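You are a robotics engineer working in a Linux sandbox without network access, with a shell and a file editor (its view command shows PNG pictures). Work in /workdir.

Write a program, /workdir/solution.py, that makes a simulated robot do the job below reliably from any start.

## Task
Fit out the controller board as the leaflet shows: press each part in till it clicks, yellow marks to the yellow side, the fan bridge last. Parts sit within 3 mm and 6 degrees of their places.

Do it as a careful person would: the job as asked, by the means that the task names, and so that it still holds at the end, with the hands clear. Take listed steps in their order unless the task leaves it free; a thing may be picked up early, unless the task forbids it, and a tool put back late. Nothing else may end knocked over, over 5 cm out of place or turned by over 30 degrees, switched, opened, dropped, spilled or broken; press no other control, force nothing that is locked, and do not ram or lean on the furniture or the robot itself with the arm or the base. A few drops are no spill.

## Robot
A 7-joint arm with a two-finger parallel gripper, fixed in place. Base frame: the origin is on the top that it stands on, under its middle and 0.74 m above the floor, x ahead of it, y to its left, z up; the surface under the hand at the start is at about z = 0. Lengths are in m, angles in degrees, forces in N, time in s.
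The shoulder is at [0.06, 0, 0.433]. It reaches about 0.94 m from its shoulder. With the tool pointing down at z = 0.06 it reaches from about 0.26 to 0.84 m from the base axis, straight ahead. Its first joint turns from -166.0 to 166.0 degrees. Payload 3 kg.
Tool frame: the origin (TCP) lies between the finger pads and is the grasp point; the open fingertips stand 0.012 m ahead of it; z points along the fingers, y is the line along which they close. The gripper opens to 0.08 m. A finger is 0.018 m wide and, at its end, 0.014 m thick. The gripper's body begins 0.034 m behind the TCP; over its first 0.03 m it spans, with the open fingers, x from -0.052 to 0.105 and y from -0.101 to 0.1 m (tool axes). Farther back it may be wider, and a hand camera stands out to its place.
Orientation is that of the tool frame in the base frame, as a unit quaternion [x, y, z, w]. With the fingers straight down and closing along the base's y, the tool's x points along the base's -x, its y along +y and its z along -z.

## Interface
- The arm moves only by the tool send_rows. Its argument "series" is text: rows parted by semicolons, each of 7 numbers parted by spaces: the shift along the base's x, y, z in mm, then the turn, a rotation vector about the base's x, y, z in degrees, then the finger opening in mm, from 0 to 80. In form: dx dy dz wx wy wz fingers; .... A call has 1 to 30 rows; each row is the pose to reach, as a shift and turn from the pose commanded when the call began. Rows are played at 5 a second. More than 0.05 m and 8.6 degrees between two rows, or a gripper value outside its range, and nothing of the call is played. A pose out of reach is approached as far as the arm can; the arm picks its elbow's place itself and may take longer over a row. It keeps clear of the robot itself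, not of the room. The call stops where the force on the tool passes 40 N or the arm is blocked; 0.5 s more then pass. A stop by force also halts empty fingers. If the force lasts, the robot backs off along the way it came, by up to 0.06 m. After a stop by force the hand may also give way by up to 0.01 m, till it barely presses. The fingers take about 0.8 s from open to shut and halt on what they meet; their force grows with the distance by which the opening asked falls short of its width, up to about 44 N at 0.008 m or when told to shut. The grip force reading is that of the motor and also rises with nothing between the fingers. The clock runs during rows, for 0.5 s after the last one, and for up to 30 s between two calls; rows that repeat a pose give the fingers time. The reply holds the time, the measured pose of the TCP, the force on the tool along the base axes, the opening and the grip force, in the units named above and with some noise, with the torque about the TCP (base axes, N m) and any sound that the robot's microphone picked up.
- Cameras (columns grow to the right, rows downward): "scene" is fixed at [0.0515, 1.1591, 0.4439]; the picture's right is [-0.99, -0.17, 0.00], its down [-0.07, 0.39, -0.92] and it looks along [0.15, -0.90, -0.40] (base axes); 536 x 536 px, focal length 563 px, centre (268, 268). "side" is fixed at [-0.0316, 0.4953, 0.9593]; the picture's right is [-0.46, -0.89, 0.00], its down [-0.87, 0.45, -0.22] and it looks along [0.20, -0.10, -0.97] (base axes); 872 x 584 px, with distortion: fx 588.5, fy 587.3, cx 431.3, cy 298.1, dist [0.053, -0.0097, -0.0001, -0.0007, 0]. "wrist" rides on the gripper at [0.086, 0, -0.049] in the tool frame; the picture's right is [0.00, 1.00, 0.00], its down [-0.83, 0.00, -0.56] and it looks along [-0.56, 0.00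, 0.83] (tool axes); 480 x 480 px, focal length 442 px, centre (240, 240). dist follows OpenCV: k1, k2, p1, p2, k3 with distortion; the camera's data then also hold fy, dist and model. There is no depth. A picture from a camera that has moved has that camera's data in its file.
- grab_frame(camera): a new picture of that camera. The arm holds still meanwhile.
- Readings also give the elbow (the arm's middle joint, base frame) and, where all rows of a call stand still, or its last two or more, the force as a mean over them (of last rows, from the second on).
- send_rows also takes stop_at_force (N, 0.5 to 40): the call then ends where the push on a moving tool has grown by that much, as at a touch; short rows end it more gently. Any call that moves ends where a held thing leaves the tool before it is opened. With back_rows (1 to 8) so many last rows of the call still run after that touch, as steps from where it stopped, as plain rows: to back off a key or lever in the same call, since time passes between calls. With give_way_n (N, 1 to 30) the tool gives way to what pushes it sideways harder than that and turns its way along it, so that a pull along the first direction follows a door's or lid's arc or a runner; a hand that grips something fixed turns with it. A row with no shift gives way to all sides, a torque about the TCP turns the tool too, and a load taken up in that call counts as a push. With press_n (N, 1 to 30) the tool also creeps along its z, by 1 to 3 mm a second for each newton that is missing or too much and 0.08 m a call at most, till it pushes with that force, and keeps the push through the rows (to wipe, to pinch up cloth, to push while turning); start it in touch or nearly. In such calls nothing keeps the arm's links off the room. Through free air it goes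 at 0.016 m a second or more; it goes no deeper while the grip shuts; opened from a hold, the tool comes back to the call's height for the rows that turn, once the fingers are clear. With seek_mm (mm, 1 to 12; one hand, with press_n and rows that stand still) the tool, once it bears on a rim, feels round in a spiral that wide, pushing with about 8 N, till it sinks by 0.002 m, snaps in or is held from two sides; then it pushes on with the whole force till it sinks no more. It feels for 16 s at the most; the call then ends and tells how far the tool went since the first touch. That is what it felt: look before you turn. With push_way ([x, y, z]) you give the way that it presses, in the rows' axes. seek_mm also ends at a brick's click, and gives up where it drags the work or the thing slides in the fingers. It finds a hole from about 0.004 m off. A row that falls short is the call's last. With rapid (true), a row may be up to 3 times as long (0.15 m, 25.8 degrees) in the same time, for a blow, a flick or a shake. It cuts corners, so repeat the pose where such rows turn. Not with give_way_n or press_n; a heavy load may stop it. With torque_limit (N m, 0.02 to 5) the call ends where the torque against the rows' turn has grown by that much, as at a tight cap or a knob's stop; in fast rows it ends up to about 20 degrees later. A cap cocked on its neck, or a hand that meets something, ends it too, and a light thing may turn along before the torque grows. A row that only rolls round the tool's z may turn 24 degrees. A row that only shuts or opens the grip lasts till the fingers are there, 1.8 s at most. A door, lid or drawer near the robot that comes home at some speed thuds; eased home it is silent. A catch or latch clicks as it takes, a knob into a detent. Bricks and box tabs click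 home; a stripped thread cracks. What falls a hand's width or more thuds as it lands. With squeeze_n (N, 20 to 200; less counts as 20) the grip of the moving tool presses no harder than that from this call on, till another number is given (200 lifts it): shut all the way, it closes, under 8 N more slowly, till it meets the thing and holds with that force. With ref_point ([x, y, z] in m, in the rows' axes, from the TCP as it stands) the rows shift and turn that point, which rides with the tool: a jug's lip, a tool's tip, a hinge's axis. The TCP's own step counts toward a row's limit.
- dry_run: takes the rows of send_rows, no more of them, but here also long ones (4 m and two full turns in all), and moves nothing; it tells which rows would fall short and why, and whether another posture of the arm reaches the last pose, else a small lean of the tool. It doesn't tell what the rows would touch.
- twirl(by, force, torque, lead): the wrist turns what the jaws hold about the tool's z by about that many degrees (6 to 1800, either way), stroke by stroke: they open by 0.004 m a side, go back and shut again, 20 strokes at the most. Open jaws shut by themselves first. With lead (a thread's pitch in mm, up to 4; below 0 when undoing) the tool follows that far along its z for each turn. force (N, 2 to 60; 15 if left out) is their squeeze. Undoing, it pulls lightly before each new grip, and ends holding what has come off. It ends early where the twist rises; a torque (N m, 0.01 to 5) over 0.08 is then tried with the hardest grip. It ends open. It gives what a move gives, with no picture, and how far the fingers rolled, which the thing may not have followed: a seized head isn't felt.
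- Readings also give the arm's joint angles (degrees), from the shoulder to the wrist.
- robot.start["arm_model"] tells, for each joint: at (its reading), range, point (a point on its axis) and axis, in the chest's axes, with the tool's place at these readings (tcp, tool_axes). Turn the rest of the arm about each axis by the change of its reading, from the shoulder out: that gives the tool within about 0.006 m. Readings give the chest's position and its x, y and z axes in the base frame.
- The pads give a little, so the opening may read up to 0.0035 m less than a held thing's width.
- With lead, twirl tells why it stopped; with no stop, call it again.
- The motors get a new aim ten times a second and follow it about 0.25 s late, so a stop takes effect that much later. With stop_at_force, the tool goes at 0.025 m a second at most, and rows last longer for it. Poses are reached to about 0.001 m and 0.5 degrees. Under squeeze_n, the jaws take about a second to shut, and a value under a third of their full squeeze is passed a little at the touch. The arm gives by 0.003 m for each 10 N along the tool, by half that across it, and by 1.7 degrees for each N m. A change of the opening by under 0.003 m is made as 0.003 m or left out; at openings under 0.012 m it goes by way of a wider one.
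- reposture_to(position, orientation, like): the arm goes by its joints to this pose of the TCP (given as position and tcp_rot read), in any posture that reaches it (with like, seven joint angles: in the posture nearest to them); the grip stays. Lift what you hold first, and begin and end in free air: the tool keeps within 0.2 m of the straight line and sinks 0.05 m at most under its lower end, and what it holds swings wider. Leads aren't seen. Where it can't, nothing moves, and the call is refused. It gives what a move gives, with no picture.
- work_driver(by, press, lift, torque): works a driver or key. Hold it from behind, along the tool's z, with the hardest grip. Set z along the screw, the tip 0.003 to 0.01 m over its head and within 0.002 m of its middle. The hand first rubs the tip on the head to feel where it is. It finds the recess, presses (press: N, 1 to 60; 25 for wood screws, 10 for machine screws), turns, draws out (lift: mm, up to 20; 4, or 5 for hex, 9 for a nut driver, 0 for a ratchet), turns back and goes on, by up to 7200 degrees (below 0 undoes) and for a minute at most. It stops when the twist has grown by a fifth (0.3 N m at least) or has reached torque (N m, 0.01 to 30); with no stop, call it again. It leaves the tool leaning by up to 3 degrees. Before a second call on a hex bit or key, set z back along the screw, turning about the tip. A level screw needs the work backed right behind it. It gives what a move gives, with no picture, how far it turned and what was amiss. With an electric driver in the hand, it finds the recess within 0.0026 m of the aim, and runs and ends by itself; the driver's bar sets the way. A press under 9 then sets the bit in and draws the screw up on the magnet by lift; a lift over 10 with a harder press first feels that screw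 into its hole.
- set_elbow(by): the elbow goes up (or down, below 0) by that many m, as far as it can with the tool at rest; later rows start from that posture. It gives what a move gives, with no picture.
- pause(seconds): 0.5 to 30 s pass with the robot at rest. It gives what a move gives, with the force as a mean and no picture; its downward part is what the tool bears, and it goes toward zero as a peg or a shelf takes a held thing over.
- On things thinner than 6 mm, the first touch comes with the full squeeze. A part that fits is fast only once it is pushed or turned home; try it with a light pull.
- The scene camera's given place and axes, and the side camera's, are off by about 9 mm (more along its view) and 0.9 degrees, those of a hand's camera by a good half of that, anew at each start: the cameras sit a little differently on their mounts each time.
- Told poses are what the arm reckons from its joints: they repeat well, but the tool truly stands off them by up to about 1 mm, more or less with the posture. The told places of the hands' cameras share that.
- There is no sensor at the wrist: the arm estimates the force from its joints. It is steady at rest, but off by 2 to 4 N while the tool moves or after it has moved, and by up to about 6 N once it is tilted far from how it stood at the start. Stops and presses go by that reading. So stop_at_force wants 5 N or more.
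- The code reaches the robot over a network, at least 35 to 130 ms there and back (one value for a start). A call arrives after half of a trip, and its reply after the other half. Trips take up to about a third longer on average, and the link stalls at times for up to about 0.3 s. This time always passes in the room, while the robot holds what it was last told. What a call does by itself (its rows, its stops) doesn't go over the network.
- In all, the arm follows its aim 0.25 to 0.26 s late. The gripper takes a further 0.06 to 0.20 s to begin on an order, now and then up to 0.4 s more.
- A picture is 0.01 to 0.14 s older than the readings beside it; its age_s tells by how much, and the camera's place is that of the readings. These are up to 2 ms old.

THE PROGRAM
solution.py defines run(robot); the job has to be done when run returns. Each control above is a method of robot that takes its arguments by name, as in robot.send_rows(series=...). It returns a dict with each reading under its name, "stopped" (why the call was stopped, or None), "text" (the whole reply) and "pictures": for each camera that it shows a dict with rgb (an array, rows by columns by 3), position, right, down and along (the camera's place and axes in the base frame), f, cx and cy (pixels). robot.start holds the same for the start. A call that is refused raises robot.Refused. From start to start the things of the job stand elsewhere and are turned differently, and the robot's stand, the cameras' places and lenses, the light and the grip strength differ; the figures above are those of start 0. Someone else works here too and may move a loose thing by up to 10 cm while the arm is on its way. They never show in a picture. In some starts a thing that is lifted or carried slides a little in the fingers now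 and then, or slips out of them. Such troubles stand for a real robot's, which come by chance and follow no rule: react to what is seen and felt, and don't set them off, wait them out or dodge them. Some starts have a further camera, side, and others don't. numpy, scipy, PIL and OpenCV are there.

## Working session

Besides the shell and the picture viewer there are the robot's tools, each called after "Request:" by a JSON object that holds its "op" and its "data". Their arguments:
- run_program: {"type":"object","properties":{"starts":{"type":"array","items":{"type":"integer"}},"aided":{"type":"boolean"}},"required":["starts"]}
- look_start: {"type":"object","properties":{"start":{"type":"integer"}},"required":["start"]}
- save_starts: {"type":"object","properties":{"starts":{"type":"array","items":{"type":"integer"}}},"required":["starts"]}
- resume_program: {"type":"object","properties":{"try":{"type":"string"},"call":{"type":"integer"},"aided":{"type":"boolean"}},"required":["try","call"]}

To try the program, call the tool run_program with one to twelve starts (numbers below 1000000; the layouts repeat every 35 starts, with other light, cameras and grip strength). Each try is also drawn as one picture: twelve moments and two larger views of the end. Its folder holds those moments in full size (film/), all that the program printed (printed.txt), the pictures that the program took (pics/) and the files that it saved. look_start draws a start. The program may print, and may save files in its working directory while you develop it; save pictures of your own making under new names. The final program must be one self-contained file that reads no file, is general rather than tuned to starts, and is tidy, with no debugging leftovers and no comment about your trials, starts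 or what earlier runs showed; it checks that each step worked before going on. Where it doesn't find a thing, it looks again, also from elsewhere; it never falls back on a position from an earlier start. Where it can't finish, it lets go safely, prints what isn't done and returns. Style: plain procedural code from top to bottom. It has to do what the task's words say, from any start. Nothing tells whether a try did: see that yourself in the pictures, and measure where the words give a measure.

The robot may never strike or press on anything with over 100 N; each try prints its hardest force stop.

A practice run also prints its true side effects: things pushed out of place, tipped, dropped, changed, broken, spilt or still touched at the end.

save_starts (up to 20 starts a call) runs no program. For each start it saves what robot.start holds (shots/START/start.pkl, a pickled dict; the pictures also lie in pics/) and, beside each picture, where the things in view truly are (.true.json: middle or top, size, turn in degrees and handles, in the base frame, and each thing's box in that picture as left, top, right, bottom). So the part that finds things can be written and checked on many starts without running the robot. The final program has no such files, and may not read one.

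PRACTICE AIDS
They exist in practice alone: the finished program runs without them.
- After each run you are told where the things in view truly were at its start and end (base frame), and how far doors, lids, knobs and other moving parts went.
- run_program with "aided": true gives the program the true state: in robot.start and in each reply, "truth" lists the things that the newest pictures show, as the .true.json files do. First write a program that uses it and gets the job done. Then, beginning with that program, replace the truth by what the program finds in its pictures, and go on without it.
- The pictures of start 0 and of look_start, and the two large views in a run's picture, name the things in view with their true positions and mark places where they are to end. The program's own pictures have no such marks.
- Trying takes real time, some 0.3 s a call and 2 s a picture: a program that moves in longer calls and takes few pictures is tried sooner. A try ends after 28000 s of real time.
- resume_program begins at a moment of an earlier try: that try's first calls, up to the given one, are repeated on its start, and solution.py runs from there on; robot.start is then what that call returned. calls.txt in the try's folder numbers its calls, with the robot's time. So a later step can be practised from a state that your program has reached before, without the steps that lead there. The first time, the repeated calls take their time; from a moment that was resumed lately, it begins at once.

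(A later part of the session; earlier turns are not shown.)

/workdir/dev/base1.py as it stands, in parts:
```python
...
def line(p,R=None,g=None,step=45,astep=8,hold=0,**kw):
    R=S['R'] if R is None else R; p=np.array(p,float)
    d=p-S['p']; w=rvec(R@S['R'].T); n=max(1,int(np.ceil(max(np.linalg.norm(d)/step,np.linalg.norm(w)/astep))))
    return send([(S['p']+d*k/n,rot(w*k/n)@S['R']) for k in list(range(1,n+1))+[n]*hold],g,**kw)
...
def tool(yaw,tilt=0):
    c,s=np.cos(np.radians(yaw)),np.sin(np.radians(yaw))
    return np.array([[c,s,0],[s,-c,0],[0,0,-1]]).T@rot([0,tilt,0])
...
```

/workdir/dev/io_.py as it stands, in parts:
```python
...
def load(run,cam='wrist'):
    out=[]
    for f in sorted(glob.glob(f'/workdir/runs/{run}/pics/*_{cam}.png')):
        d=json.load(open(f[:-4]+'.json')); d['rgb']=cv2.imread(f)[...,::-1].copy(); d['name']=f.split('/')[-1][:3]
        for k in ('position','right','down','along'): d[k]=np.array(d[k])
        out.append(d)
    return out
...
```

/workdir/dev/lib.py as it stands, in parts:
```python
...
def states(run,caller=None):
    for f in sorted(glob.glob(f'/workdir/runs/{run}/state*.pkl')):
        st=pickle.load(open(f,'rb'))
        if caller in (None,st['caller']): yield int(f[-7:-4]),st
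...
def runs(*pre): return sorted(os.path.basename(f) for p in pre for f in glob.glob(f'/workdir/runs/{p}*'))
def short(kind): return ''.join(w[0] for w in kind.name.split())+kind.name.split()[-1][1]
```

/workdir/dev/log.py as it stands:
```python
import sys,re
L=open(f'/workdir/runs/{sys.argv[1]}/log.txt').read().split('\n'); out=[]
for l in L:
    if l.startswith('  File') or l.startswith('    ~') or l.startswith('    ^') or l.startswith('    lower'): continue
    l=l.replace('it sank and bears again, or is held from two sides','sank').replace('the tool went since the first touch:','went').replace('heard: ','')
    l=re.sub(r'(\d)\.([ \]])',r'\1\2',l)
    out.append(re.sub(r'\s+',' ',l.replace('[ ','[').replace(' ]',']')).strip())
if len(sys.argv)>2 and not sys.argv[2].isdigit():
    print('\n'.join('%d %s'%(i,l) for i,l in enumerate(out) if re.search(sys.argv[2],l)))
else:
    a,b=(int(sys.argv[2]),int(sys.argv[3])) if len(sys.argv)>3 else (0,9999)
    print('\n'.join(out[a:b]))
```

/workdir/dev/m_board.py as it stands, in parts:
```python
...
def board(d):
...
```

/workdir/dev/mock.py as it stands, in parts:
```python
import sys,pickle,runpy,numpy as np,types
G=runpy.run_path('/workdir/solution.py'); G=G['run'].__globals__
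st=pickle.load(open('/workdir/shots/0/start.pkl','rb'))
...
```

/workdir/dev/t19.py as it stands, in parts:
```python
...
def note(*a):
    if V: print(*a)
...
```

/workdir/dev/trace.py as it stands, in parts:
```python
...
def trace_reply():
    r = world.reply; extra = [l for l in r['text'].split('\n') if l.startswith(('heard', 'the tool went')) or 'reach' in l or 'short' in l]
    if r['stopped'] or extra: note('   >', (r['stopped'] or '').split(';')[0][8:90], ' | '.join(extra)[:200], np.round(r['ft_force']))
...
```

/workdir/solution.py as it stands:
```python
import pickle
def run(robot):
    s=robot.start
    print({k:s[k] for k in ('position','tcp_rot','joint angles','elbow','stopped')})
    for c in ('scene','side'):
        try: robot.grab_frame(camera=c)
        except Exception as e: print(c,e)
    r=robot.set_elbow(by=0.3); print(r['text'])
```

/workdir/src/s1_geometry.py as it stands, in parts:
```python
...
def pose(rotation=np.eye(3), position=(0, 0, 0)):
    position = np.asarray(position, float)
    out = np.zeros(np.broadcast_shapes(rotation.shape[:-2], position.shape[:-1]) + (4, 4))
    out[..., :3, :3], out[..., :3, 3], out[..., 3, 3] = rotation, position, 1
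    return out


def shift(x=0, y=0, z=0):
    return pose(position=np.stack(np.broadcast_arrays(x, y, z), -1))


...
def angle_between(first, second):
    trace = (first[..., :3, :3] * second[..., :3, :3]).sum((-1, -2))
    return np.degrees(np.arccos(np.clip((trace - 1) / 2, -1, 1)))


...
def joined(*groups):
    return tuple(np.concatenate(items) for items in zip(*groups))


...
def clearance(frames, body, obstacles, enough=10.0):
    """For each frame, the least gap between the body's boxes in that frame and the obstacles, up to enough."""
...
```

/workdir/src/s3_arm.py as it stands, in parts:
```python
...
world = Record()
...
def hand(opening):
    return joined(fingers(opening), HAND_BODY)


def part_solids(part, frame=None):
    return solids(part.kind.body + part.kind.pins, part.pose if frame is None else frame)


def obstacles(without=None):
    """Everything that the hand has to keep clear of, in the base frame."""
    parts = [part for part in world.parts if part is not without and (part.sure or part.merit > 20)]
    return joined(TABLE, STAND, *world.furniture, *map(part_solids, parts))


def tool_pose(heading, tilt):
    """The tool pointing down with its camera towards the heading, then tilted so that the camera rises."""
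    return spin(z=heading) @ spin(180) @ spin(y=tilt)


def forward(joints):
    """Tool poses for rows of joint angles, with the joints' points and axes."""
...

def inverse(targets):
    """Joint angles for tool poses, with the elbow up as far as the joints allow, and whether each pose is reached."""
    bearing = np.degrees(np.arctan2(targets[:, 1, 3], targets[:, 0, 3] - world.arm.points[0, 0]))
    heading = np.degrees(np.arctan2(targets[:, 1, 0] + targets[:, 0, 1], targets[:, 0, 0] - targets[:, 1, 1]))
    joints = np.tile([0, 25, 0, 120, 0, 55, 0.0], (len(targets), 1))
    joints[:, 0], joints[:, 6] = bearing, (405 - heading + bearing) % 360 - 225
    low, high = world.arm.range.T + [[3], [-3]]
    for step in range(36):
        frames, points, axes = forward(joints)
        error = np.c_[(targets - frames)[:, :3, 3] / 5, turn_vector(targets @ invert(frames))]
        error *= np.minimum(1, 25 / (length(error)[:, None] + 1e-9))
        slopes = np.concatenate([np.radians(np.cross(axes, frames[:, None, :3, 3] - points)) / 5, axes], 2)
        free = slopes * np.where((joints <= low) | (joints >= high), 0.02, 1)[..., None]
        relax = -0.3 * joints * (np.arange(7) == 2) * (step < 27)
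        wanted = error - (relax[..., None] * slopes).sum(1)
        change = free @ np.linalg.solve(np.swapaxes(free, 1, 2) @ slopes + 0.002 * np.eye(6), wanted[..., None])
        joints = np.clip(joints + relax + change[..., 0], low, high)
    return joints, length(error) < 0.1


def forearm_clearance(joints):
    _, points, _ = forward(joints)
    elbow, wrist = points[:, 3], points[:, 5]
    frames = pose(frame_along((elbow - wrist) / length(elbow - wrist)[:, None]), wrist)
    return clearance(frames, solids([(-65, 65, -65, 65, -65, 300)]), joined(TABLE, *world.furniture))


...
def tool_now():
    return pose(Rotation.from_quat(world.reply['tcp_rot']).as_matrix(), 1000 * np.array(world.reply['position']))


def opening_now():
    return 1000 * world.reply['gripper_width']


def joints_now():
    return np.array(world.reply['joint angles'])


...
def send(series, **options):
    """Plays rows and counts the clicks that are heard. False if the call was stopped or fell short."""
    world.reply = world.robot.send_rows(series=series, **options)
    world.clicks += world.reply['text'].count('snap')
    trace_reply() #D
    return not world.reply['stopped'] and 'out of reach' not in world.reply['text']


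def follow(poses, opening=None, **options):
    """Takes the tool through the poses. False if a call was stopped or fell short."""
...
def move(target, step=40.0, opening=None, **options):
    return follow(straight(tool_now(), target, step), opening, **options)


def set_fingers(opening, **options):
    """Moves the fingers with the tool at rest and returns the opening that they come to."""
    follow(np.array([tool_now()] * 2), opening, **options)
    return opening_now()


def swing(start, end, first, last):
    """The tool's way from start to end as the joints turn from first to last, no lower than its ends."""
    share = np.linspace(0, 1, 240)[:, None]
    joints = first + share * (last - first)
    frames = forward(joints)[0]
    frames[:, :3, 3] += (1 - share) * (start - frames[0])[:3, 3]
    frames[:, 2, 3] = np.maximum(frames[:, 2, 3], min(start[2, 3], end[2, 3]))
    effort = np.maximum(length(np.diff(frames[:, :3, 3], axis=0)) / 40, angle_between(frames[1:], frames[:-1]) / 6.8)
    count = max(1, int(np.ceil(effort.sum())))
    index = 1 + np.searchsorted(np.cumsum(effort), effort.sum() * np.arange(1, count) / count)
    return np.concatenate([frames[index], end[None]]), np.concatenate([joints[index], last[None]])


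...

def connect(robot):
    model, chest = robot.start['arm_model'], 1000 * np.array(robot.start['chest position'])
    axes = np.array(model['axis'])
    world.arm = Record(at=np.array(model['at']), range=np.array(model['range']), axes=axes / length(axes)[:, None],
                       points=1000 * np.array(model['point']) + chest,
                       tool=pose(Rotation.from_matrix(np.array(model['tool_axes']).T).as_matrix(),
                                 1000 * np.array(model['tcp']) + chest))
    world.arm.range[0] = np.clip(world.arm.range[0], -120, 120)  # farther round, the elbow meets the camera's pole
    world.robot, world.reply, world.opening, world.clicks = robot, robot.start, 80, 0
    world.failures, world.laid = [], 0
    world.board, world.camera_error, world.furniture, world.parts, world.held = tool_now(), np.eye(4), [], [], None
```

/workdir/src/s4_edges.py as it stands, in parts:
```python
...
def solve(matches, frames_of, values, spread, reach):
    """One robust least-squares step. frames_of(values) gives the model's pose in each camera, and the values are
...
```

View /workdir/runs/030_start32/film.png

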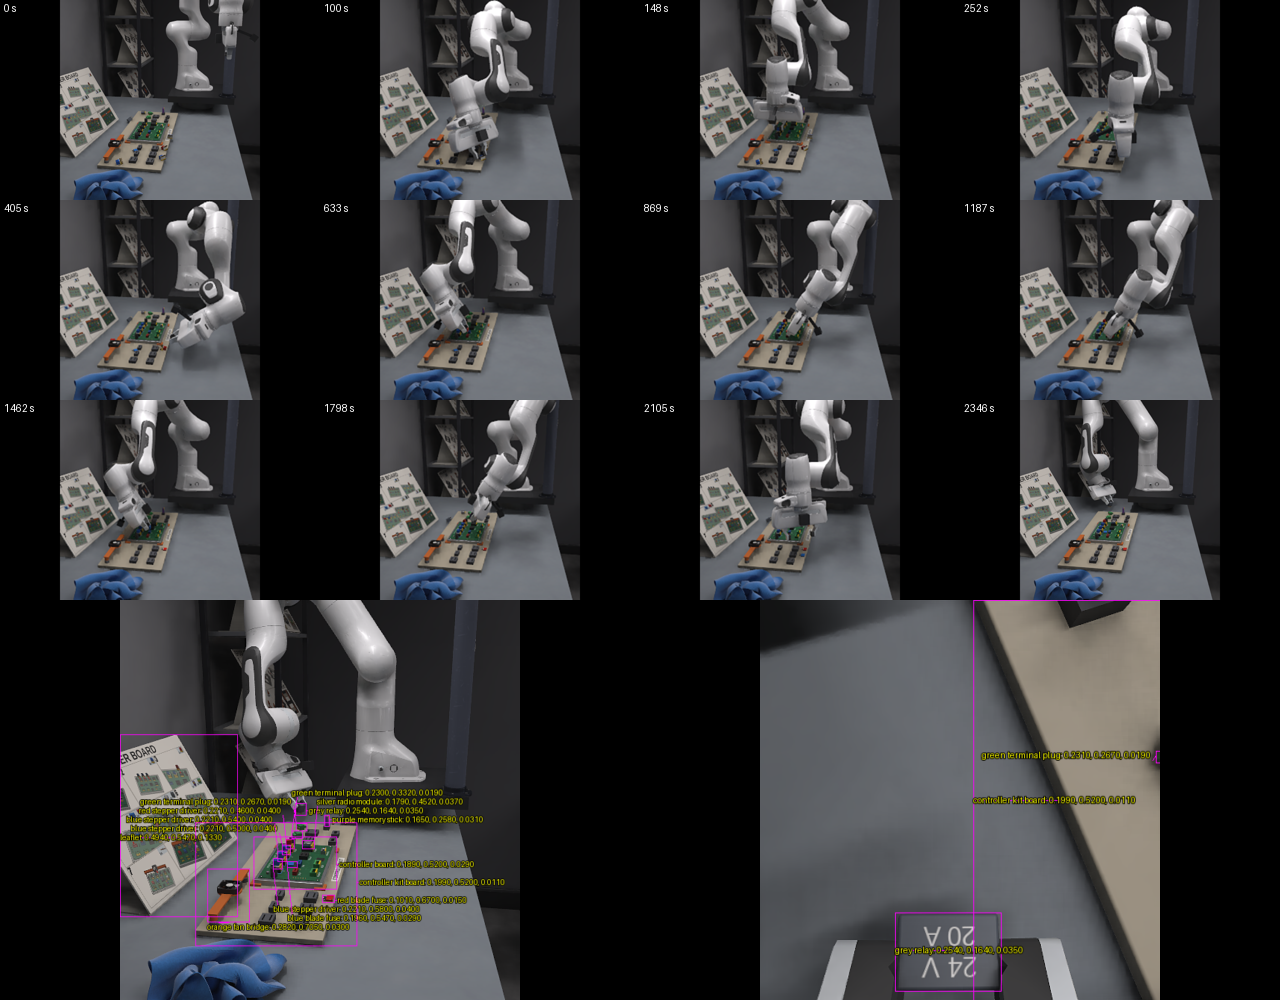

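```bash
cd /workdir; python - <<'E'
import cv2,numpy as np
a=cv2.imread('runs/030_start32/pics/1638_scene.png'); b=cv2.imread('runs/030_start32/pics/1639_side.png')
g=lambda x:(255*(x/255.)**0.6).astype(np.uint8)
a=cv2.resize(g(a),(584,584)); cv2.imwrite('pics/a.png',np.hstack([a,g(b)]))
E
cat runs/030_start32/pics/1638_scene.json runs/030_start32/pics/1639_side.json
```

```text
{"position": [-0.039, 1.6292, 0.4806], "right": [-0.9865, -0.1635, 0.0], "down": [-0.0475, 0.2865, -0.9569], "along": [0.1565, -0.944, -0.2904], "f": 736.3, "cx": 268.0, "cy": 268.0, "age_s": 0.02}{"position": [-0.0613, 0.3807, 0.948], "right": [0.7129, -0.7013, 0.0], "down": [-0.6624, -0.6734, -0.3283], "along": [0.2302, 0.234, -0.9446], "f": 697.5, "cx": 431.3, "cy": 298.1, "fy": 696.0, "dist": [0.053, -0.0097, -0.0001, -0.0007, 0], "model": "radial", "age_s": 0.045}
```

View /workdir/pics/a.png

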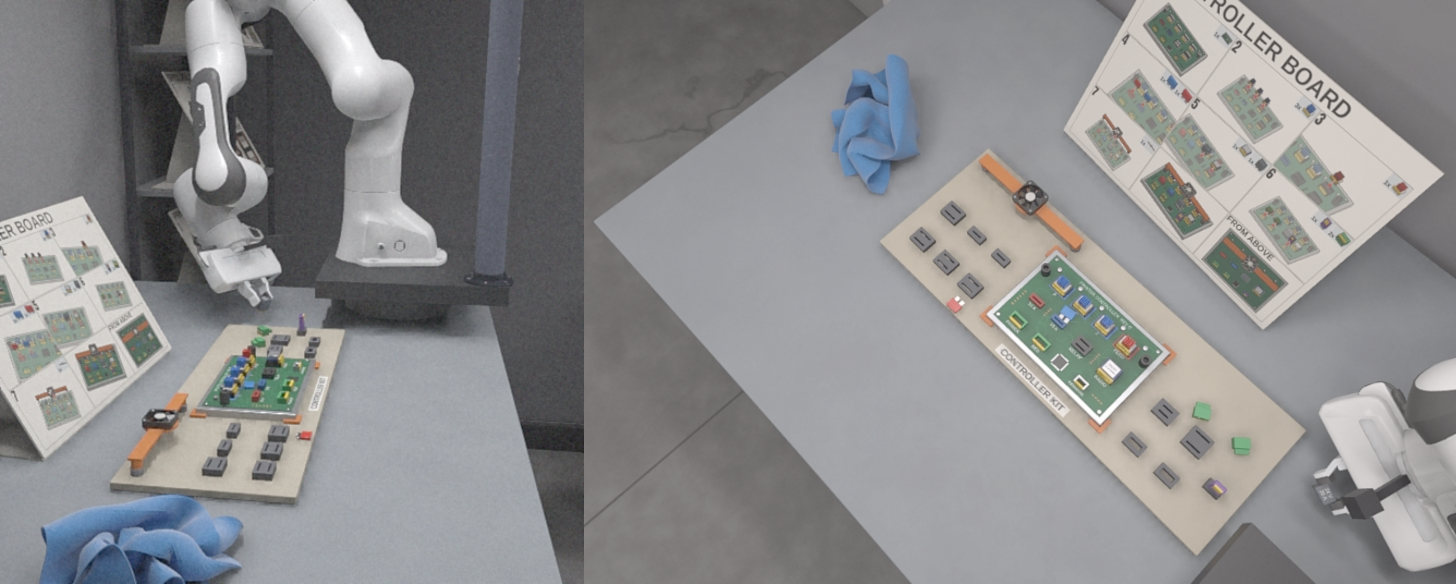

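```bash
cd /workdir/dev; export OMP_NUM_THREADS=1; python - <<'E'
import glob,json,pickle,numpy as np,cv2
ims=[]
for n in range(35):
    s=pickle.load(open(f'/workdir/shots/{n}/start.pkl','rb'))
    T=[t for f in glob.glob(f'/workdir/shots/{n}/**/*.true.json',recursive=True) for t in (lambda d:d if isinstance(d,list) else d.get('things',d))(json.load(open(f)))]
    k=[t for t in T if 'controller board' in t['name']]
    if n==0: print(T[0])
    if k:
        t=k[0]; c=np.array(t.get('middle') or t.get('centre'))[:2]*1000; key=[q for q in t if 'turn' in q or 'yaw' in q][0]; a=np.radians(t[key]); R=np.array([[np.cos(a),np.sin(a)],[-np.sin(a),np.cos(a)]])
        print(n,(R@-c).round(),round(t[key]),end=' | ')
    im=(255*(s['pictures']['scene']['rgb'][...,::-1]/255.)**0.6).astype(np.uint8); im=cv2.resize(im,(230,230),interpolation=cv2.INTER_AREA); cv2.putText(im,str(n),(2,14),0,0.6,(0,0,255),2); ims.append(im)
cv2.imwrite('/workdir/pics/a.png',np.vstack([np.hstack(ims[i:i+7]) for i in range(0,35,7)]))
E
```

```text
{'name': 'blue stepper driver', 'centre': [0.187, 0.666, 0.019], 'size': [0.02, 0.015, 0.022], 'yaw': 113.0, 'tilt': 103, 'foot_top_z': [0.009, 0.029]}
0 [ 370. -240.] -90 | 1 [ 520. -140.] -135 | 2 [ 470. -240.] -90 | 3 [ 470. -240.] -135 | 5 [ 520. -140.] -135 | 6 [520. -90.] -180 | 7 [ 420. -140.] 135 | 8 [ 520. -190.] -90 | 9 [ 420. -190.] -135 | 10 [ 470. -140.] -135 | 13 [ 470. -240.] -90 | 14 [ 470. -240.] -90 | 15 [ 470. -240.] -90 | 17 [ 470. -240.] -90 | 18 [ 470. -240.] -135 | 19 [ 470. -240.] -90 | 20 [ 420. -190.] -90 | 21 [ 420. -190.] 180 | 22 [ 470. -240.] -135 | 23 [ 520. -240.] -135 | 24 [ 420. -240.] -135 | 25 [ 420. -240.] -180 | 27 [ 470. -240.] -90 | 28 [ 520. -190.] -90 | 29 [520. -90.] 135 | 30 [ 520. -190.] -135 | 31 [ 520. -190.] -135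 | 33 [ 520. -190.] -90 | 34 [ 520. -190.] -135 | 
```

View /workdir/pics/a.png

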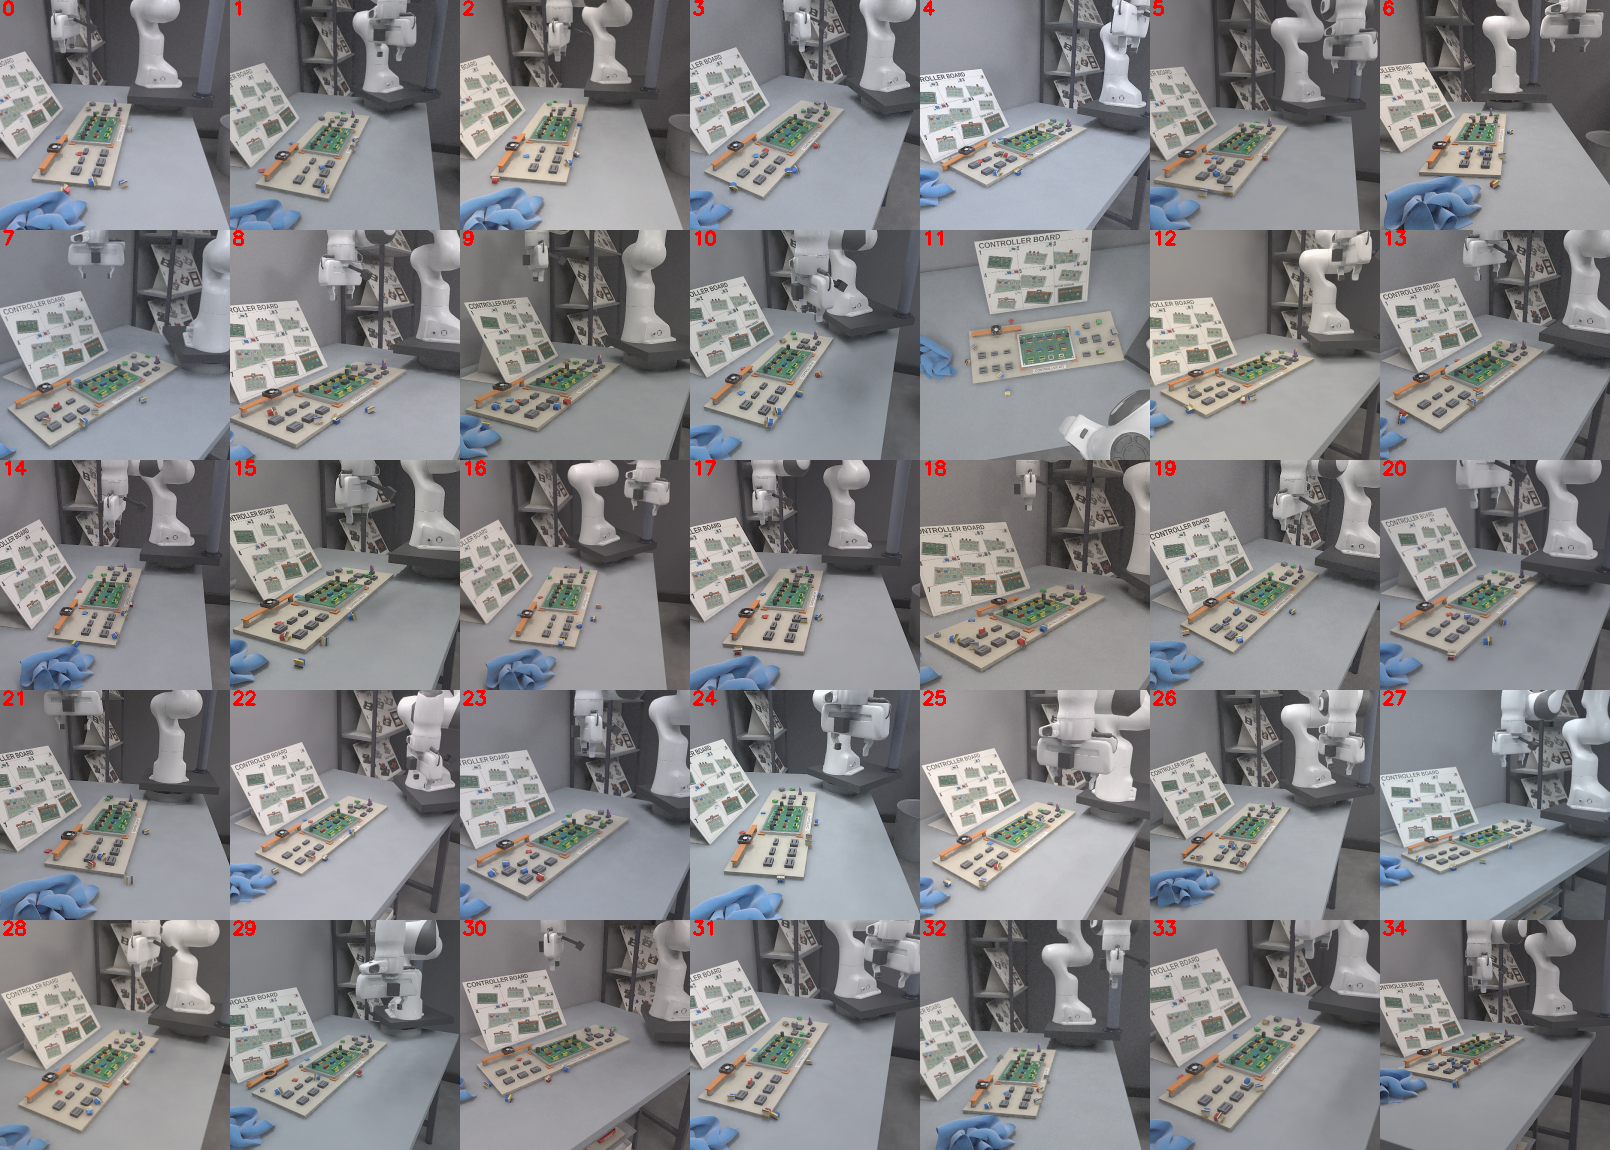

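```bash
cd /workdir/dev; export OMP_NUM_THREADS=1; python - <<'E'
import pickle,numpy as np,cv2
ims=[]
for n in (0,18,34):
    s=pickle.load(open(f'/workdir/shots/{n}/start.pkl','rb'))
    im=(255*(s['pictures']['scene']['rgb'][...,::-1]/255.)**0.55).astype(np.uint8).copy()
    for k in range(0,536,50):
        cv2.line(im,(k,0),(k,6),(0,0,255)); cv2.line(im,(0,k),(6,k),(0,0,255)); cv2.putText(im,str(k),(k,16),0,0.3,(0,0,255)); cv2.putText(im,str(k),(8,k+3),0,0.3,(0,0,255))
    ims.append(im[:330])
cv2.imwrite('/workdir/pics/a.png',np.hstack(ims))
E
```

```text
(no output)
```

View /workdir/pics/a.png

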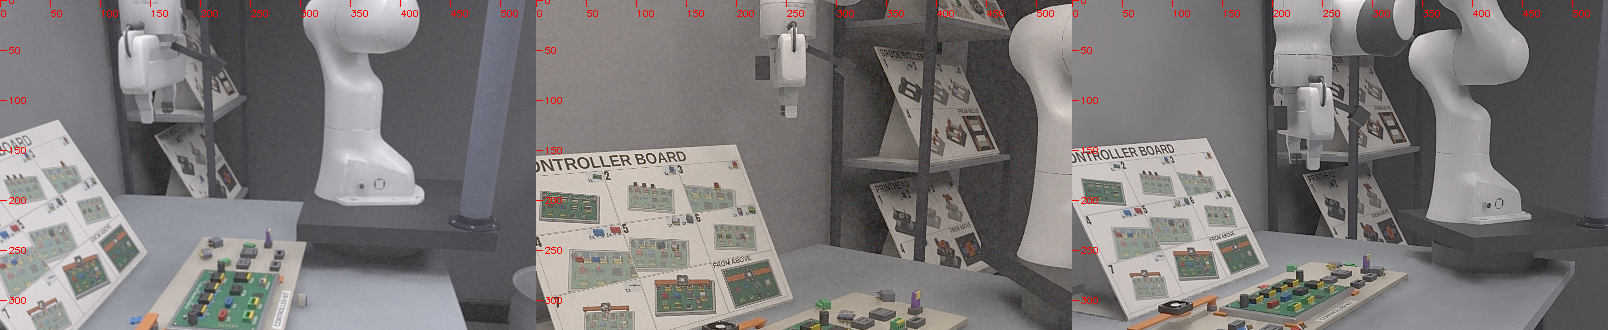

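```bash
cd /workdir/dev; export OMP_NUM_THREADS=1; python - <<'E'
import glob,json,pickle,numpy as np
def ray(n,u,v):
    s=pickle.load(open(f'/workdir/shots/{n}/start.pkl','rb')); c=s['pictures']['scene']
    T=[t for f in glob.glob(f'/workdir/shots/{n}/**/*.true.json',recursive=True) for t in (lambda d:d if isinstance(d,list) else d.get('things',d))(json.load(open(f)))]
    t=[t for t in T if 'controller board' in t['name']][0]; a=np.radians(t['yaw']); R=np.array([[np.cos(a),np.sin(a),0],[-np.sin(a),np.cos(a),0],[0,0,1]])
    o=R@(np.array(c['position'])-np.r_[t['centre'][:2],0])*1000; d=R@(np.array(c['along'])+np.array(c['right'])*(u-c['cx'])/c['f']+np.array(c['down'])*(v-c['cy'])/c['f'])
    return o,d/np.linalg.norm(d)
def tri(*rs):
    A=sum(np.eye(3)-np.outer(d,d) for o,d in rs); b=sum((np.eye(3)-np.outer(d,d))@o for o,d in rs); p=np.linalg.solve(A,b); return p.round(),[np.linalg.norm(np.cross(p-o,d)).round() for o,d in rs]
print('front post',tri(ray(0,209,119),ray(18,384,158)))
print('back post',tri(ray(0,130,113),ray(18,304,158)))
print('far front post',tri(ray(0,244,97),ray(18,474,155)))
for n,u,v in((0,434,209),(34,503,263),(18,260,245),(34,205,233)):
    o,d=ray(n,u,v); print('table',(o-d*o[2]/d[2]).round())
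E
```

```text
front post (array([838., 258., 205.]), [np.float64(16.0), np.float64(16.0)])
back post (array([873., 519., 200.]), [np.float64(5.0), np.float64(5.0)])
far front post (array([1677.,  334.,  163.]), [np.float64(10.0), np.float64(10.0)])
table [ 673. -378.    0.]
table [ 724. -336.    0.]
table [645. 494.   0.]
table [773. 513.   0.]
```

```bash
cd /workdir; sed -n '1566,1575p' runs/027_start32/calls.txt | tr '\n' ';'; sed -n '1381,1386p' runs/027_start4/calls.txt | tr '\n' ';'; cat src/s*.py | grep -v '#D$' > solution.py; cat >> solution.py <<'E'

def run(robot):
    import pickle
    np.set_printoptions(precision=0, suppress=True, linewidth=200)
    robot.start['arm_model'] = pickle.load(open('/workdir/shots/32/start.pkl','rb'))['arm_model'] if 'arm_model' not in robot.start else robot.start['arm_model']
    connect(robot)
    r = dict(position=POS, tcp_rot=ROT); target = pose(Rotation.from_quat(r['tcp_rot']).as_matrix(), 1000*np.array(r['position']))
    world.opening = 0
    poses, J = swing(tool_now(), target, joints_now(), inverse(target[None])[0][0])
    print(len(poses), joints_now())
    for i in range(0, len(poses), 3):
        t = world.reply['time_s']; ok = follow(poses[i:i+3])
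        print(i+3, tool_now()[:3,3], joints_now(), J[min(i+2,len(J)-1)], 1000*np.array(world.reply['elbow']), round(world.reply['time_s']-t,1), world.reply['stopped'])
        if not ok: break
E
python - <<'E'
import pickle
r=pickle.load(open('/workdir/runs/027_start32/state177.pkl','rb'))['reply']
s=open('/workdir/solution.py').read().replace('=POS','=%s'%list(r['position'])).replace('=ROT','=%s'%list(r['tcp_rot']))
s=s.replace("    robot.start['arm_model'] = pickle.load(open('/workdir/shots/32/start.pkl','rb'))['arm_model'] if 'arm_model' not in robot.start else robot.start['arm_model']\n","    robot.start.setdefault('arm_model', %r)\n"%pickle.load(open('/workdir/shots/32/start.pkl','rb'))['arm_model'])
open('/workdir/solution.py','w').write(s)
E
python -m py_compile solution.py
```

```text
1566 2330.8 s grab_frame;1567 2333.3 s send_rows;1568 2334.1 s send_rows;1569 2334.9 s send_rows;1570 2335.6 s send_rows;1571 2337.0 s send_rows;1572 2338.1 s send_rows;1573 2344.3 s send_rows;1574 2346.7 s reposture_to;1575 2346.7 s grab_frame;1381 2150.1 s send_rows;1382 2150.8 s send_rows;1383 2151.6 s send_rows;1384 2157.7 s send_rows;1385 2159.8 s reposture_to;1386 2160.8 s send_rows;
```

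Request:
{"op": "resume_program", "data": {"try": "027_start32", "call": 1572, "aided": true}}

```text
start 32: the program ran to its end; ended at 2348 s after 8 calls; force stops 0; side effects: bed relay is still touched; picture: runs/031_start32/film.png
truly, at the start (base frame, m): blue stepper driver middle [0.091, 0.558, 0.019], turned -7.0 degrees; blue stepper driver middle [0.237, 0.799, 0.019], turned 113.0 degrees; blue stepper driver middle [0.096, 0.747, 0.019], turned 52.0 degrees; red stepper driver middle [0.099, 0.67, 0.019], turned 65.0 degrees; red blade fuse middle [0.331, 0.593, 0.003], turned -178.0 degrees; blue blade fuse middle [0.208, 0.699, 0.015], turned -55.0 degrees; grey relay middle [0.315, 0.369, 0.018], turned 119.0 degrees; silver radio module middle [0.271, 0.265, 0.02], turned -80.0 degrees; green terminal plug middle [0.231, 0.267, 0.019], turned 132.0 degrees; green terminal plug middle [0.23, 0.332, 0.019], turned -61.0 degrees; purple memory stick middle [0.165, 0.258, 0.031], turned -90.0 degrees; orange fan bridge middle [0.284, 0.705, 0.03], turned -90.0 degrees
truly, at the end (base frame, m): blue stepper driver middle [0.221, 0.5, 0.04], turned -89.0 degrees; blue stepper driver middle [0.221, 0.54, 0.04], turned -90.0 degrees; blue stepper driver middle [0.221, 0.58, 0.04], turned -90.0 degrees; red stepper driver middle [0.221, 0.46, 0.04], turned -89.0 degrees; red blade fuse middle [0.101, 0.67, 0.015], turned -90.0 degrees; blue blade fuse middle [0.196, 0.547, 0.029], turned 98.0 degrees; grey relay middle [0.255, 0.166, 0.034], turned -112.0 degrees; silver radio module middle [0.179, 0.452, 0.037], turned -90.0 degrees; green terminal plug middle [0.231, 0.267, 0.019], turned 132.0 degrees; green terminal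 plug middle [0.23, 0.332, 0.019], turned -61.0 degrees; purple memory stick middle [0.165, 0.258, 0.031], turned -90.0 degrees; orange fan bridge middle [0.282, 0.705, 0.03], turned -90.0 degrees; controller board middle [0.189, 0.52, 0.029], turned -90.0 degrees; controller kit board middle [0.199, 0.52, 0.011], turned -90.0 degrees; leaflet middle [0.494, 0.547, 0.133], turned -95.0 degrees
27 [ -6.  54.  18. 151. -52. -26. -52.]
3 [314. 225.  49.] [ -7.  45.  20. 154. -42. -15. -40.] [ -3.  52.  17. 151. -36. -18. -47.] [340.  -5. 601.] 1.2 None
6 [319. 188.  48.] [ -7.  40.  20. 156. -34.  -4. -30.] [  1.  50.  15. 150. -21. -10. -41.] [322.  -5. 627.] 1.1 None
9 [315. 153.  48.] [ -8.  36.  21. 156. -26.   7. -20.] [  4.  48.  14. 150.  -6.  -1. -36.] [309.  -5. 644.] 1.1 None
12 [305. 130.  48.] [ -9.  35.  22. 156. -17.  15. -10.] [  7.  46.  12. 149.   9.   7. -31.] [305.  -9. 649.] 1.2 None
15 [287. 122.  48.] [-10.  35.  23. 156.  -8.  20.  -0.] [ 11.  45.  10. 148.  25.  16. -26.] [305. -13. 648.] 1.1 None
18 [272. 131.  49.] [-14.  37.  26. 155.   2.  24.   9.] [ 14.  43.   9. 148.  41.  24. -20.] [310. -25. 642.] 1.2 None
21 [260. 159.  48.] [-19.  41.  31. 155.  14.  22.  17.] [ 18.  41.   7. 147.  57.  33. -15.] [321. -44. 625.] 1.1 None
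24 [261. 162.  48.] [-16.  40.  31. 155.  19.  22.  14.] [ 22.  39.   5. 147.  73.  42.  -9.] [320. -33. 629.] 1.6 stopped in row 2: the arm was blocked (forearm on something outside); the commanded pose is now the measured one
```

```bash
cd /workdir; cat src/s*.py | grep -v '#D$' > solution.py; cat >> solution.py <<'E'

def run(robot):
    import time
    np.set_printoptions(precision=1, suppress=True, linewidth=200)
    connect(robot)
    rng = np.random.default_rng(1)
    first = True
    for k in range(14):
        while True:
            target = pose(position=(rng.uniform(200, 350), rng.uniform(300, 650), 250)) @ tool_pose(rng.uniform(0, 360), rng.uniform(-50, 50))
            J, ok = inverse(target[None])
            if ok[0]: break
        j0 = joints_now(); t = world.reply['time_s']; r0 = time.time()
        if k % 4 == 3:
            J = j0 + (J - j0) * 0.05; target = forward(J)[0][0]
        path = forward(j0 + np.linspace(0, 1, 30)[:, None] * (J[0] - j0))[0]
        try:
            world.reply = robot.reposture_to(position=list(target[:3, 3] / 1000), like=list(J[0]), orientation=list(Rotation.from_matrix(target[:3, :3]).as_quat()))
        except robot.Refused as e:
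            print('refused', str(e)[:150], J[0] - j0, 'min z', path[:, 2, 3].min()); continue
        if first: print(world.reply['text']); first = False
        print('dj %.0f' % abs(J[0] - j0).max(), 'min z %.0f' % path[:, 2, 3].min(), 't %.1f' % (world.reply['time_s'] - t), 'real %.1f' % (time.time() - r0), 'jerr', joints_now() - J[0], 'err', (tool_now() - target)[:3, 3], round(float(angle_between(tool_now(), target)), 1), world.reply['stopped'])
E
```

```text
(no output)
```

Request:
{"op": "run_program", "data": {"starts": [32], "aided": true}}

```text
start 32: the program ran to its end; ended at 43 s after 14 calls; force stops 0; side effects: none; picture: runs/032_start32/film.png
truly, at the start (base frame, m): blue stepper driver middle [0.091, 0.558, 0.019], turned -7.0 degrees; blue stepper driver middle [0.237, 0.799, 0.019], turned 113.0 degrees; blue stepper driver middle [0.096, 0.747, 0.019], turned 52.0 degrees; red stepper driver middle [0.099, 0.67, 0.019], turned 65.0 degrees; red blade fuse middle [0.331, 0.593, 0.003], turned -178.0 degrees; blue blade fuse middle [0.208, 0.699, 0.015], turned -55.0 degrees; grey relay middle [0.315, 0.369, 0.018], turned 119.0 degrees; silver radio module middle [0.271, 0.265, 0.02], turned -80.0 degrees; green terminal plug middle [0.231, 0.267, 0.019], turned 132.0 degrees; green terminal plug middle [0.23, 0.332, 0.019], turned -61.0 degrees; purple memory stick middle [0.165, 0.258, 0.031], turned -90.0 degrees; orange fan bridge middle [0.284, 0.705, 0.03], turned -90.0 degrees
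truly, at the end (base frame, m): blue stepper driver middle [0.091, 0.558, 0.019], turned -7.0 degrees; blue stepper driver middle [0.237, 0.799, 0.019], turned 113.0 degrees; blue stepper driver middle [0.096, 0.747, 0.019], turned 52.0 degrees; red stepper driver middle [0.099, 0.67, 0.019], turned 65.0 degrees; red blade fuse middle [0.331, 0.593, 0.003], turned -178.0 degrees; blue blade fuse middle [0.208, 0.699, 0.015], turned -55.0 degrees; grey relay middle [0.315, 0.369, 0.018], turned 119.0 degrees; silver radio module middle [0.271, 0.265, 0.02], turned -80.0 degrees; green terminal plug middle [0.231, 0.267, 0.019], turned 132.0 degrees; green terminal plug middle [0.23, 0.332, 0.019], turned -61.0 degrees; purple memory stick middle [0.165, 0.258, 0.031], turned -90.0 degrees; orange fan bridge middle [0.284, 0.705, 0.03], turned -90.0 degrees; leaflet middle [0.494, 0.547, 0.133], turned -95.0 degrees; controller board middle [0.19, 0.52, 0.029], turned -90.0 degrees; controller kit board middle [0.2, 0.52, 0.011], turned -90.0 degrees; blue cloth middle [0.213, 0.965, 0.023], its own corners [[0.137, 0.988, 0.001], [0.144, 0.876, 0.007], [0.291, 0.999, 0.001], [0.198, 1.026, 0.018]], 21% lying open
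time_s: 7.0
position: [0.2767, 0.6331, 0.2493]
tcp_rot: [0.831, 0.404, 0.343, -0.167]
ft_force: [-0.9, -0.1, 2.1]
torque: [-0.01, 0.06, -0.08]
gripper_width: 0.08
grip_force: 0.1
joint angles: [109.0, 38.3, -35.9, 124.5, 9.5, -16.1, -155.0]
elbow: [0.0249, 0.25, 0.64]
chest position: [-0.0, -0.0001, 0.4331]
chest axes: [[1.0, 0.0, 0.0], [0.0, 1.0, 0.0], [0.0, 0.0, 1.0]]
dj 271 min z 243 t 7.0 real 10.4 jerr [ 0.7  0.4 -1.6  0.2 -4.3  0.   4.3] err [-0.1  0.4 -0.7] 0.0 None
dj 89 min z 221 t 2.9 real 5.5 jerr [ 0.2 -0.1 -0.3  0.1 -0.  -0.   0.1] err [-0.1 -0.5  0. ] 0.1 None
dj 33 min z 250 t 1.5 real 2.1 jerr [-1.7 -0.2  1.9  0.1  0.2  0.  -0. ] err [-0.2 -0.2  0.1] 0.1 None
dj 9 min z 250 t 1.0 real 1.5 jerr [ 0.8 -0.1 -0.9 -0.1 -0.2  0.4  0.3] err [-0.2 -0.1  0.3] 0.2 None
dj 141 min z 250 t 4.0 real 6.7 jerr [-2.9  0.   2.9  0.1 -0.9 -0.1  0.9] err [-0.1 -0.6 -0.6] 0.4 None
dj 210 min z 242 t 5.7 real 8.4 jerr [-1.3  0.   1.4 -0.1 -0.5 -0.1  0.4] err [ 0.3 -0.4 -0.2] 0.1 None
dj 73 min z 218 t 2.5 real 4.8 jerr [ 0.4 -0.  -0.4  0.1 -0.2 -0.1  0.3] err [-0.2  0.  -0.4] 0.2 None
dj 2 min z 249 t 0.8 real 1.5 jerr [ 0.3 -0.  -0.2 -0.1  0.1  0.2 -0.1] err [-0.1  0.   0.1] 0.3 None
dj 73 min z 229 t 2.5 real 4.7 jerr [-1.3 -0.2  1.9  0.5 -0.9 -0.5  0.6] err [-0.4  0.1 -0.5] 0.2 None
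dj 80 min z 223 t 2.6 real 5.2 jerr [ 0.  -0.1 -0.1  0.1  0.3  0.  -0.4] err [ 0.3 -0.   0.3] 0.2 None
dj 61 min z 237 t 2.2 real 2.7 jerr [-0.2 -0.   0.2  0.   0.   0.  -0.1] err [-0.3  0.1  0.2] 0.2 None
dj 2 min z 250 t 0.8 real 0.9 jerr [-0.5 -0.1  0.5  0.1 -0.3 -0.1  0.4] err [-0.5 -0.6 -0.4] 0.3 None
dj 212 min z 249 t 5.8 real 9.3 jerr [-0.5  0.1  0.9 -0.2 -0.7  0.2  0.2] err [-0.  -0.2 -0.4] 0.3 None
dj 104 min z 236 t 3.2 real 4.7 jerr [-1.2 -0.   1.3  0.1 -0.6 -0.2  0.4] err [ 0.1 -0.  -0.5] 0.3 None
```

```bash
cd /workdir; cat runs/027*/log.txt | grep -o 'heard: [a-z ,;]*' | sort | uniq -c; for r in 027_start16 027_start29; do python dev/log.py $r | grep -n -B3 -A3 -E '\bpop\b' | head -20 | cut -c1-170; done; cat runs/027*/log.txt | grep -E 'touch at|pressed to' | tr -s ' ' | tr '\n' ';' | cut -c1-1500; cd dev; OMP_NUM_THREADS=1 python - <<'E'
from lib import *
for run in runs('027'):
    n=0
    for i,st in states(run):
        if st['furniture']: break
        n+=1
    print(run[9:],n,end='; ')
E
```

```text
      1 heard: pop 
    122 heard: snap 
787-board [-0.4 -0.1 -0.2] [0 0.2 -0] q 0.22
788-> in row 10: sank went [-0.0008, -0.0018, -0.0058] | snap [3 0 3]
789-sought to [0.6 0.6 1.1] of 6.0 clicks 1 width 14.9
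790:> pop [3 0 -0]
791-holder q 0.02
792-seen relay (201.2 35.2 20.6) tilt 90 merit 564.0 0.26 [p194 t225]
793-plan relay stand w23 o33 c14.9 pick -21 place +65 at (-210.0 -86.5 19.5) tilt 4 t=2819 [p194 t227]
 touch at -3.5 ; pressed to -3.5 0 ; touch at -3.4 ; pressed to -3.4 0 ; touch at -3.8 ; pressed to -3.8 0 ; touch at -4.1 ; pressed to -4.1 0 ; touch at -3.9 ; pressed to -3.9 0 ; touch at -3.8 ; pressed to -3.8 0 ; touch at -3.9 ; pressed to -3.9 0 ; touch at -3.7 ; pressed to -3.7 0 ; touch at -4.4 ; pressed to -4.4 0 ; touch at 0.7 ; pressed to -12.4 0 ; touch at -4.3 ; pressed to -4.3 0 ; touch at -3.6 ; pressed to -3.6 0 ; touch at -4.1 ; pressed to -4.1 0 ; touch at -3.7 ; pressed to -3.7 0 ; touch at 1.3 ; pressed to 0.2 1 ; touch at -3.9 ; pressed to -3.9 0 ; touch at -3.6 ; pressed to -3.6 0 ; touch at -4.3 ; pressed to -4.3 0 ; touch at -4.0 ; pressed to -4.0 0 ; touch at -3.6 ; pressed to -3.6 0 ; touch at -4.5 ; pressed to -4.5 0 ; touch at -4.4 ; pressed to -4.4 0 ; touch at -4.7 ; pressed to -4.7 0 ; touch at -4.2 ; pressed to -4.2 0 ; touch at -4.0 ; pressed to -4.0 0 ; touch at -4.0 ; pressed to -4.0 0 ; touch at -3.6 ; pressed to -3.6 0 ; touch at -3.9 ; pressed to -3.9 0 ; touch at -3.7 ; pressed to -3.7 0 ; touch at -3.6 ; pressed to -3.6 0 ; touch at -3.4 ; pressed to -3.4 0 ; touch at -3.9 ; pressed to -3.9 0 ; touch at -3.7 ; pressed to -3.7 0 ; touch at -4.2 ; pressed to -4.2 0 ; touch at -3.6 ; pressed to -3.6 0 ; touch at -4.0 ; pressed to -4.0 0 ; touch at -4.3 ; pressed to -4.3 0 ; touch at -4.7 ; pressed to -4.7 0 ; touch at -4.1 ; pressed to -4.1 0 ; touch at -3.5 ; pressed to -3.5 0 ; touch at -3.5 ; pressed to -3.5 0 ; touch at -4.8 ; pressed t
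1 1; 11 3; 16 1; 26 2; 29 1; 3 1; 32 1; 4 1; 5 2; 6 2; 7 1; 9 1; 
```

```bash
cd /workdir; cp -r src src_v2; python - <<'E'
import re
p='src/s3_arm.py'; s=open(p).read()
# inverse with optional seeds
s=s.replace('''def inverse(targets):
    """Joint angles for tool poses, with the elbow up as far as the joints allow, and whether each pose is reached."""
    bearing = np.degrees(np.arctan2(targets[:, 1, 3], targets[:, 0, 3] - world.arm.points[0, 0]))
    heading = np.degrees(np.arctan2(targets[:, 1, 0] + targets[:, 0, 1], targets[:, 0, 0] - targets[:, 1, 1]))
    joints = np.tile([0, 25, 0, 120, 0, 55, 0.0], (len(targets), 1))
    joints[:, 0], joints[:, 6] = bearing, (405 - heading + bearing) % 360 - 225
    low, high = world.arm.range.T + [[3], [-3]]
''','''def first_postures(targets):
    bearing = np.degrees(np.arctan2(targets[:, 1, 3], targets[:, 0, 3] - world.arm.points[0, 0]))
    heading = np.degrees(np.arctan2(targets[:, 1, 0] + targets[:, 0, 1], targets[:, 0, 0] - targets[:, 1, 1]))
    joints = np.tile([0, 25, 0, 120, 0, 55, 0.0], (len(targets), 1))
    joints[:, 0], joints[:, 6] = bearing, (405 - heading + bearing) % 360 - 225
    return joints


def inverse(targets, near=None):
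    """Joint angles for tool poses, with the elbow up as far as the joints allow, and whether each pose is reached."""
    joints = first_postures(targets) if near is None else near
    low, high = world.arm.range.T + [[3], [-3]]
''')
a=s.index('def swing('); b=s.index('def connect(')
s=s[:a]+'''def between(postures, step):
    """Postures on the straight ways through the given ones, with no joint turning more than a step at a time."""
    return np.concatenate([np.linspace(first, last, 2 + int((abs(last - first) / step).max()))[1:]
                           for first, last in zip(postures, postures[1:])])


def route(end, body):
    """The postures of a clear way to a pose: direct if possible, else raised or by way of a place over the board."""
    start, ends = tool_now(), np.array([joints_now(), inverse(end[None])[0][0]])
    blocks, best = obstacles(world.held), (-3, None)
    for rise, inward in ((0, 0), (30, 0), (60, 0), (80, 0.4), (130, 0.3), (150, 0.7), (220, 1)):
        stops = np.array([start, end])
        stops[:, :3, 3] += inward * (world.board - stops)[:, :3, 3] * [1, 1, 0] + [0, 0, rise]
        stops[:, 2, 3] = np.minimum(stops[:, 2, 3], max(start[2, 3], end[2, 3], 300))
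        raised, reached = inverse(stops, ends)
        if not reached.all():
            continue
        for used in ([1], [0], [0, 1]) if rise else [[]]:
            postures = np.vstack([ends[0], raised[used], ends[1]])
            joints = between(postures, 2)
            tools = forward(joints)[0]
            dip = min(start[2, 3], end[2, 3], 120) - tools[:, 2, 3].min()
            gap = min(clearance(tools, body, blocks).min(), forearm_clearance(joints).min(), 14 - dip)
            if gap > best[0] + 1:
                best = gap, postures
            if gap > 8:
                return postures
    return best[1]


def take_posture(joints, tool):
    try:
        world.reply = world.robot.reposture_to(position=list(tool[:3, 3] / 1000), like=list(joints),
                                               orientation=list(Rotation.from_matrix(tool[:3, :3]).as_quat()))
    except world.robot.Refused as refusal:
        note('! refused', refusal) #D
        return False
    trace_reply() #D
    if abs(joints_now() - joints).max() > 12: note('! posture', joints.round(), joints_now().round()) #D
    return not world.reply['stopped']


def travel(target, opening=None):
    """Goes through free air to the target. It goes by the joints, so that the elbow stays where it's planned."""
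    body = hand(opening_now() if opening is None else opening)
    if world.held:
        body = joined(body, part_solids(world.held, world.held.in_hand))
    postures = route(target, body)
    if postures is None and move(shift(z=40) @ tool_now(), stop_at_force=15):
        note('! no route') #D
        postures = route(target, body)
    if postures is None:
        return False
    if opening is not None and abs(opening - opening_now()) > 1:
        set_fingers(opening)
    stops = between(postures, np.array([70] * 6 + [200]))
    return all(take_posture(joints, tool) for joints, tool in zip(stops, [*forward(stops)[0][:-1], target]))


'''+s[b:]
s=s.replace("world.clicks += world.reply['text'].count('snap')","world.clicks += world.reply['text'].count('snap') - world.reply['text'].count('pop')")
s=s.replace('"""Plays rows and counts the clicks that are heard. False if the call was stopped or fell short."""','"""Plays rows and counts the clicks heard, less parts that pop out. False if the call was stopped or fell short."""')
open(p,'w').write(s)
E
grep -n "between" src/*.py
```

```text
src/s1_geometry.py:67:def angle_between(first, second):
src/s1_geometry.py:113:    """The widest gap between pairs of boxes along their separating axes; below zero where they overlap."""
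src/s1_geometry.py:128:    """For each frame, the least gap between the body's boxes in that frame and the obstacles, up to enough."""
src/s3_arm.py:119:        count = min(30, np.argmax(np.r_[angle_between(poses, start) > 170, True]))
src/s3_arm.py:143:def between(postures, step):
src/s3_arm.py:162:            joints = between(postures, 2)
src/s3_arm.py:198:    stops = between(postures, np.array([70] * 6 + [200]))
src/s7_search.py:113:    """The angle between each pose and the nearest in which such a part can rest."""
src/s7_search.py:374:        angle = np.minimum(angle_between(poses, part.pose), 10) * kind.radius / 70
src/s8_plans.py:144:    return (angle_between(first, second) < angle) & (length((first - second)[..., :3, 3]) < distance)
src/s8_plans.py:182:    gaps = [clearance(way, hand(between), blocks, 2).min() for way, between in zip(ways, (opening, width))]
src/s9_actions.py:32:    note('  check moved', moved.round(1), angle_between(frame, part.pose).round(), *TRACKED) #D
src/s9_actions.py:34:    if quality < 0.08 or length(moved) > 3 or angle_between(frame, part.pose) > 12:
src/s9_actions.py:67:    """Measures in a new picture how the part sits between the fingers, and gives the picture."""
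src/s9_actions.py:109:        cost = cost_of_room(tools, 0, obstacles(part)) + cost_of_reach(tools) + 0.02 * angle_between(tools, tool_now())
src/s9_actions.py:131:    """Feels for the slot with the held part and presses it in. A fuse may fold over between the pads if it's rubbed
```

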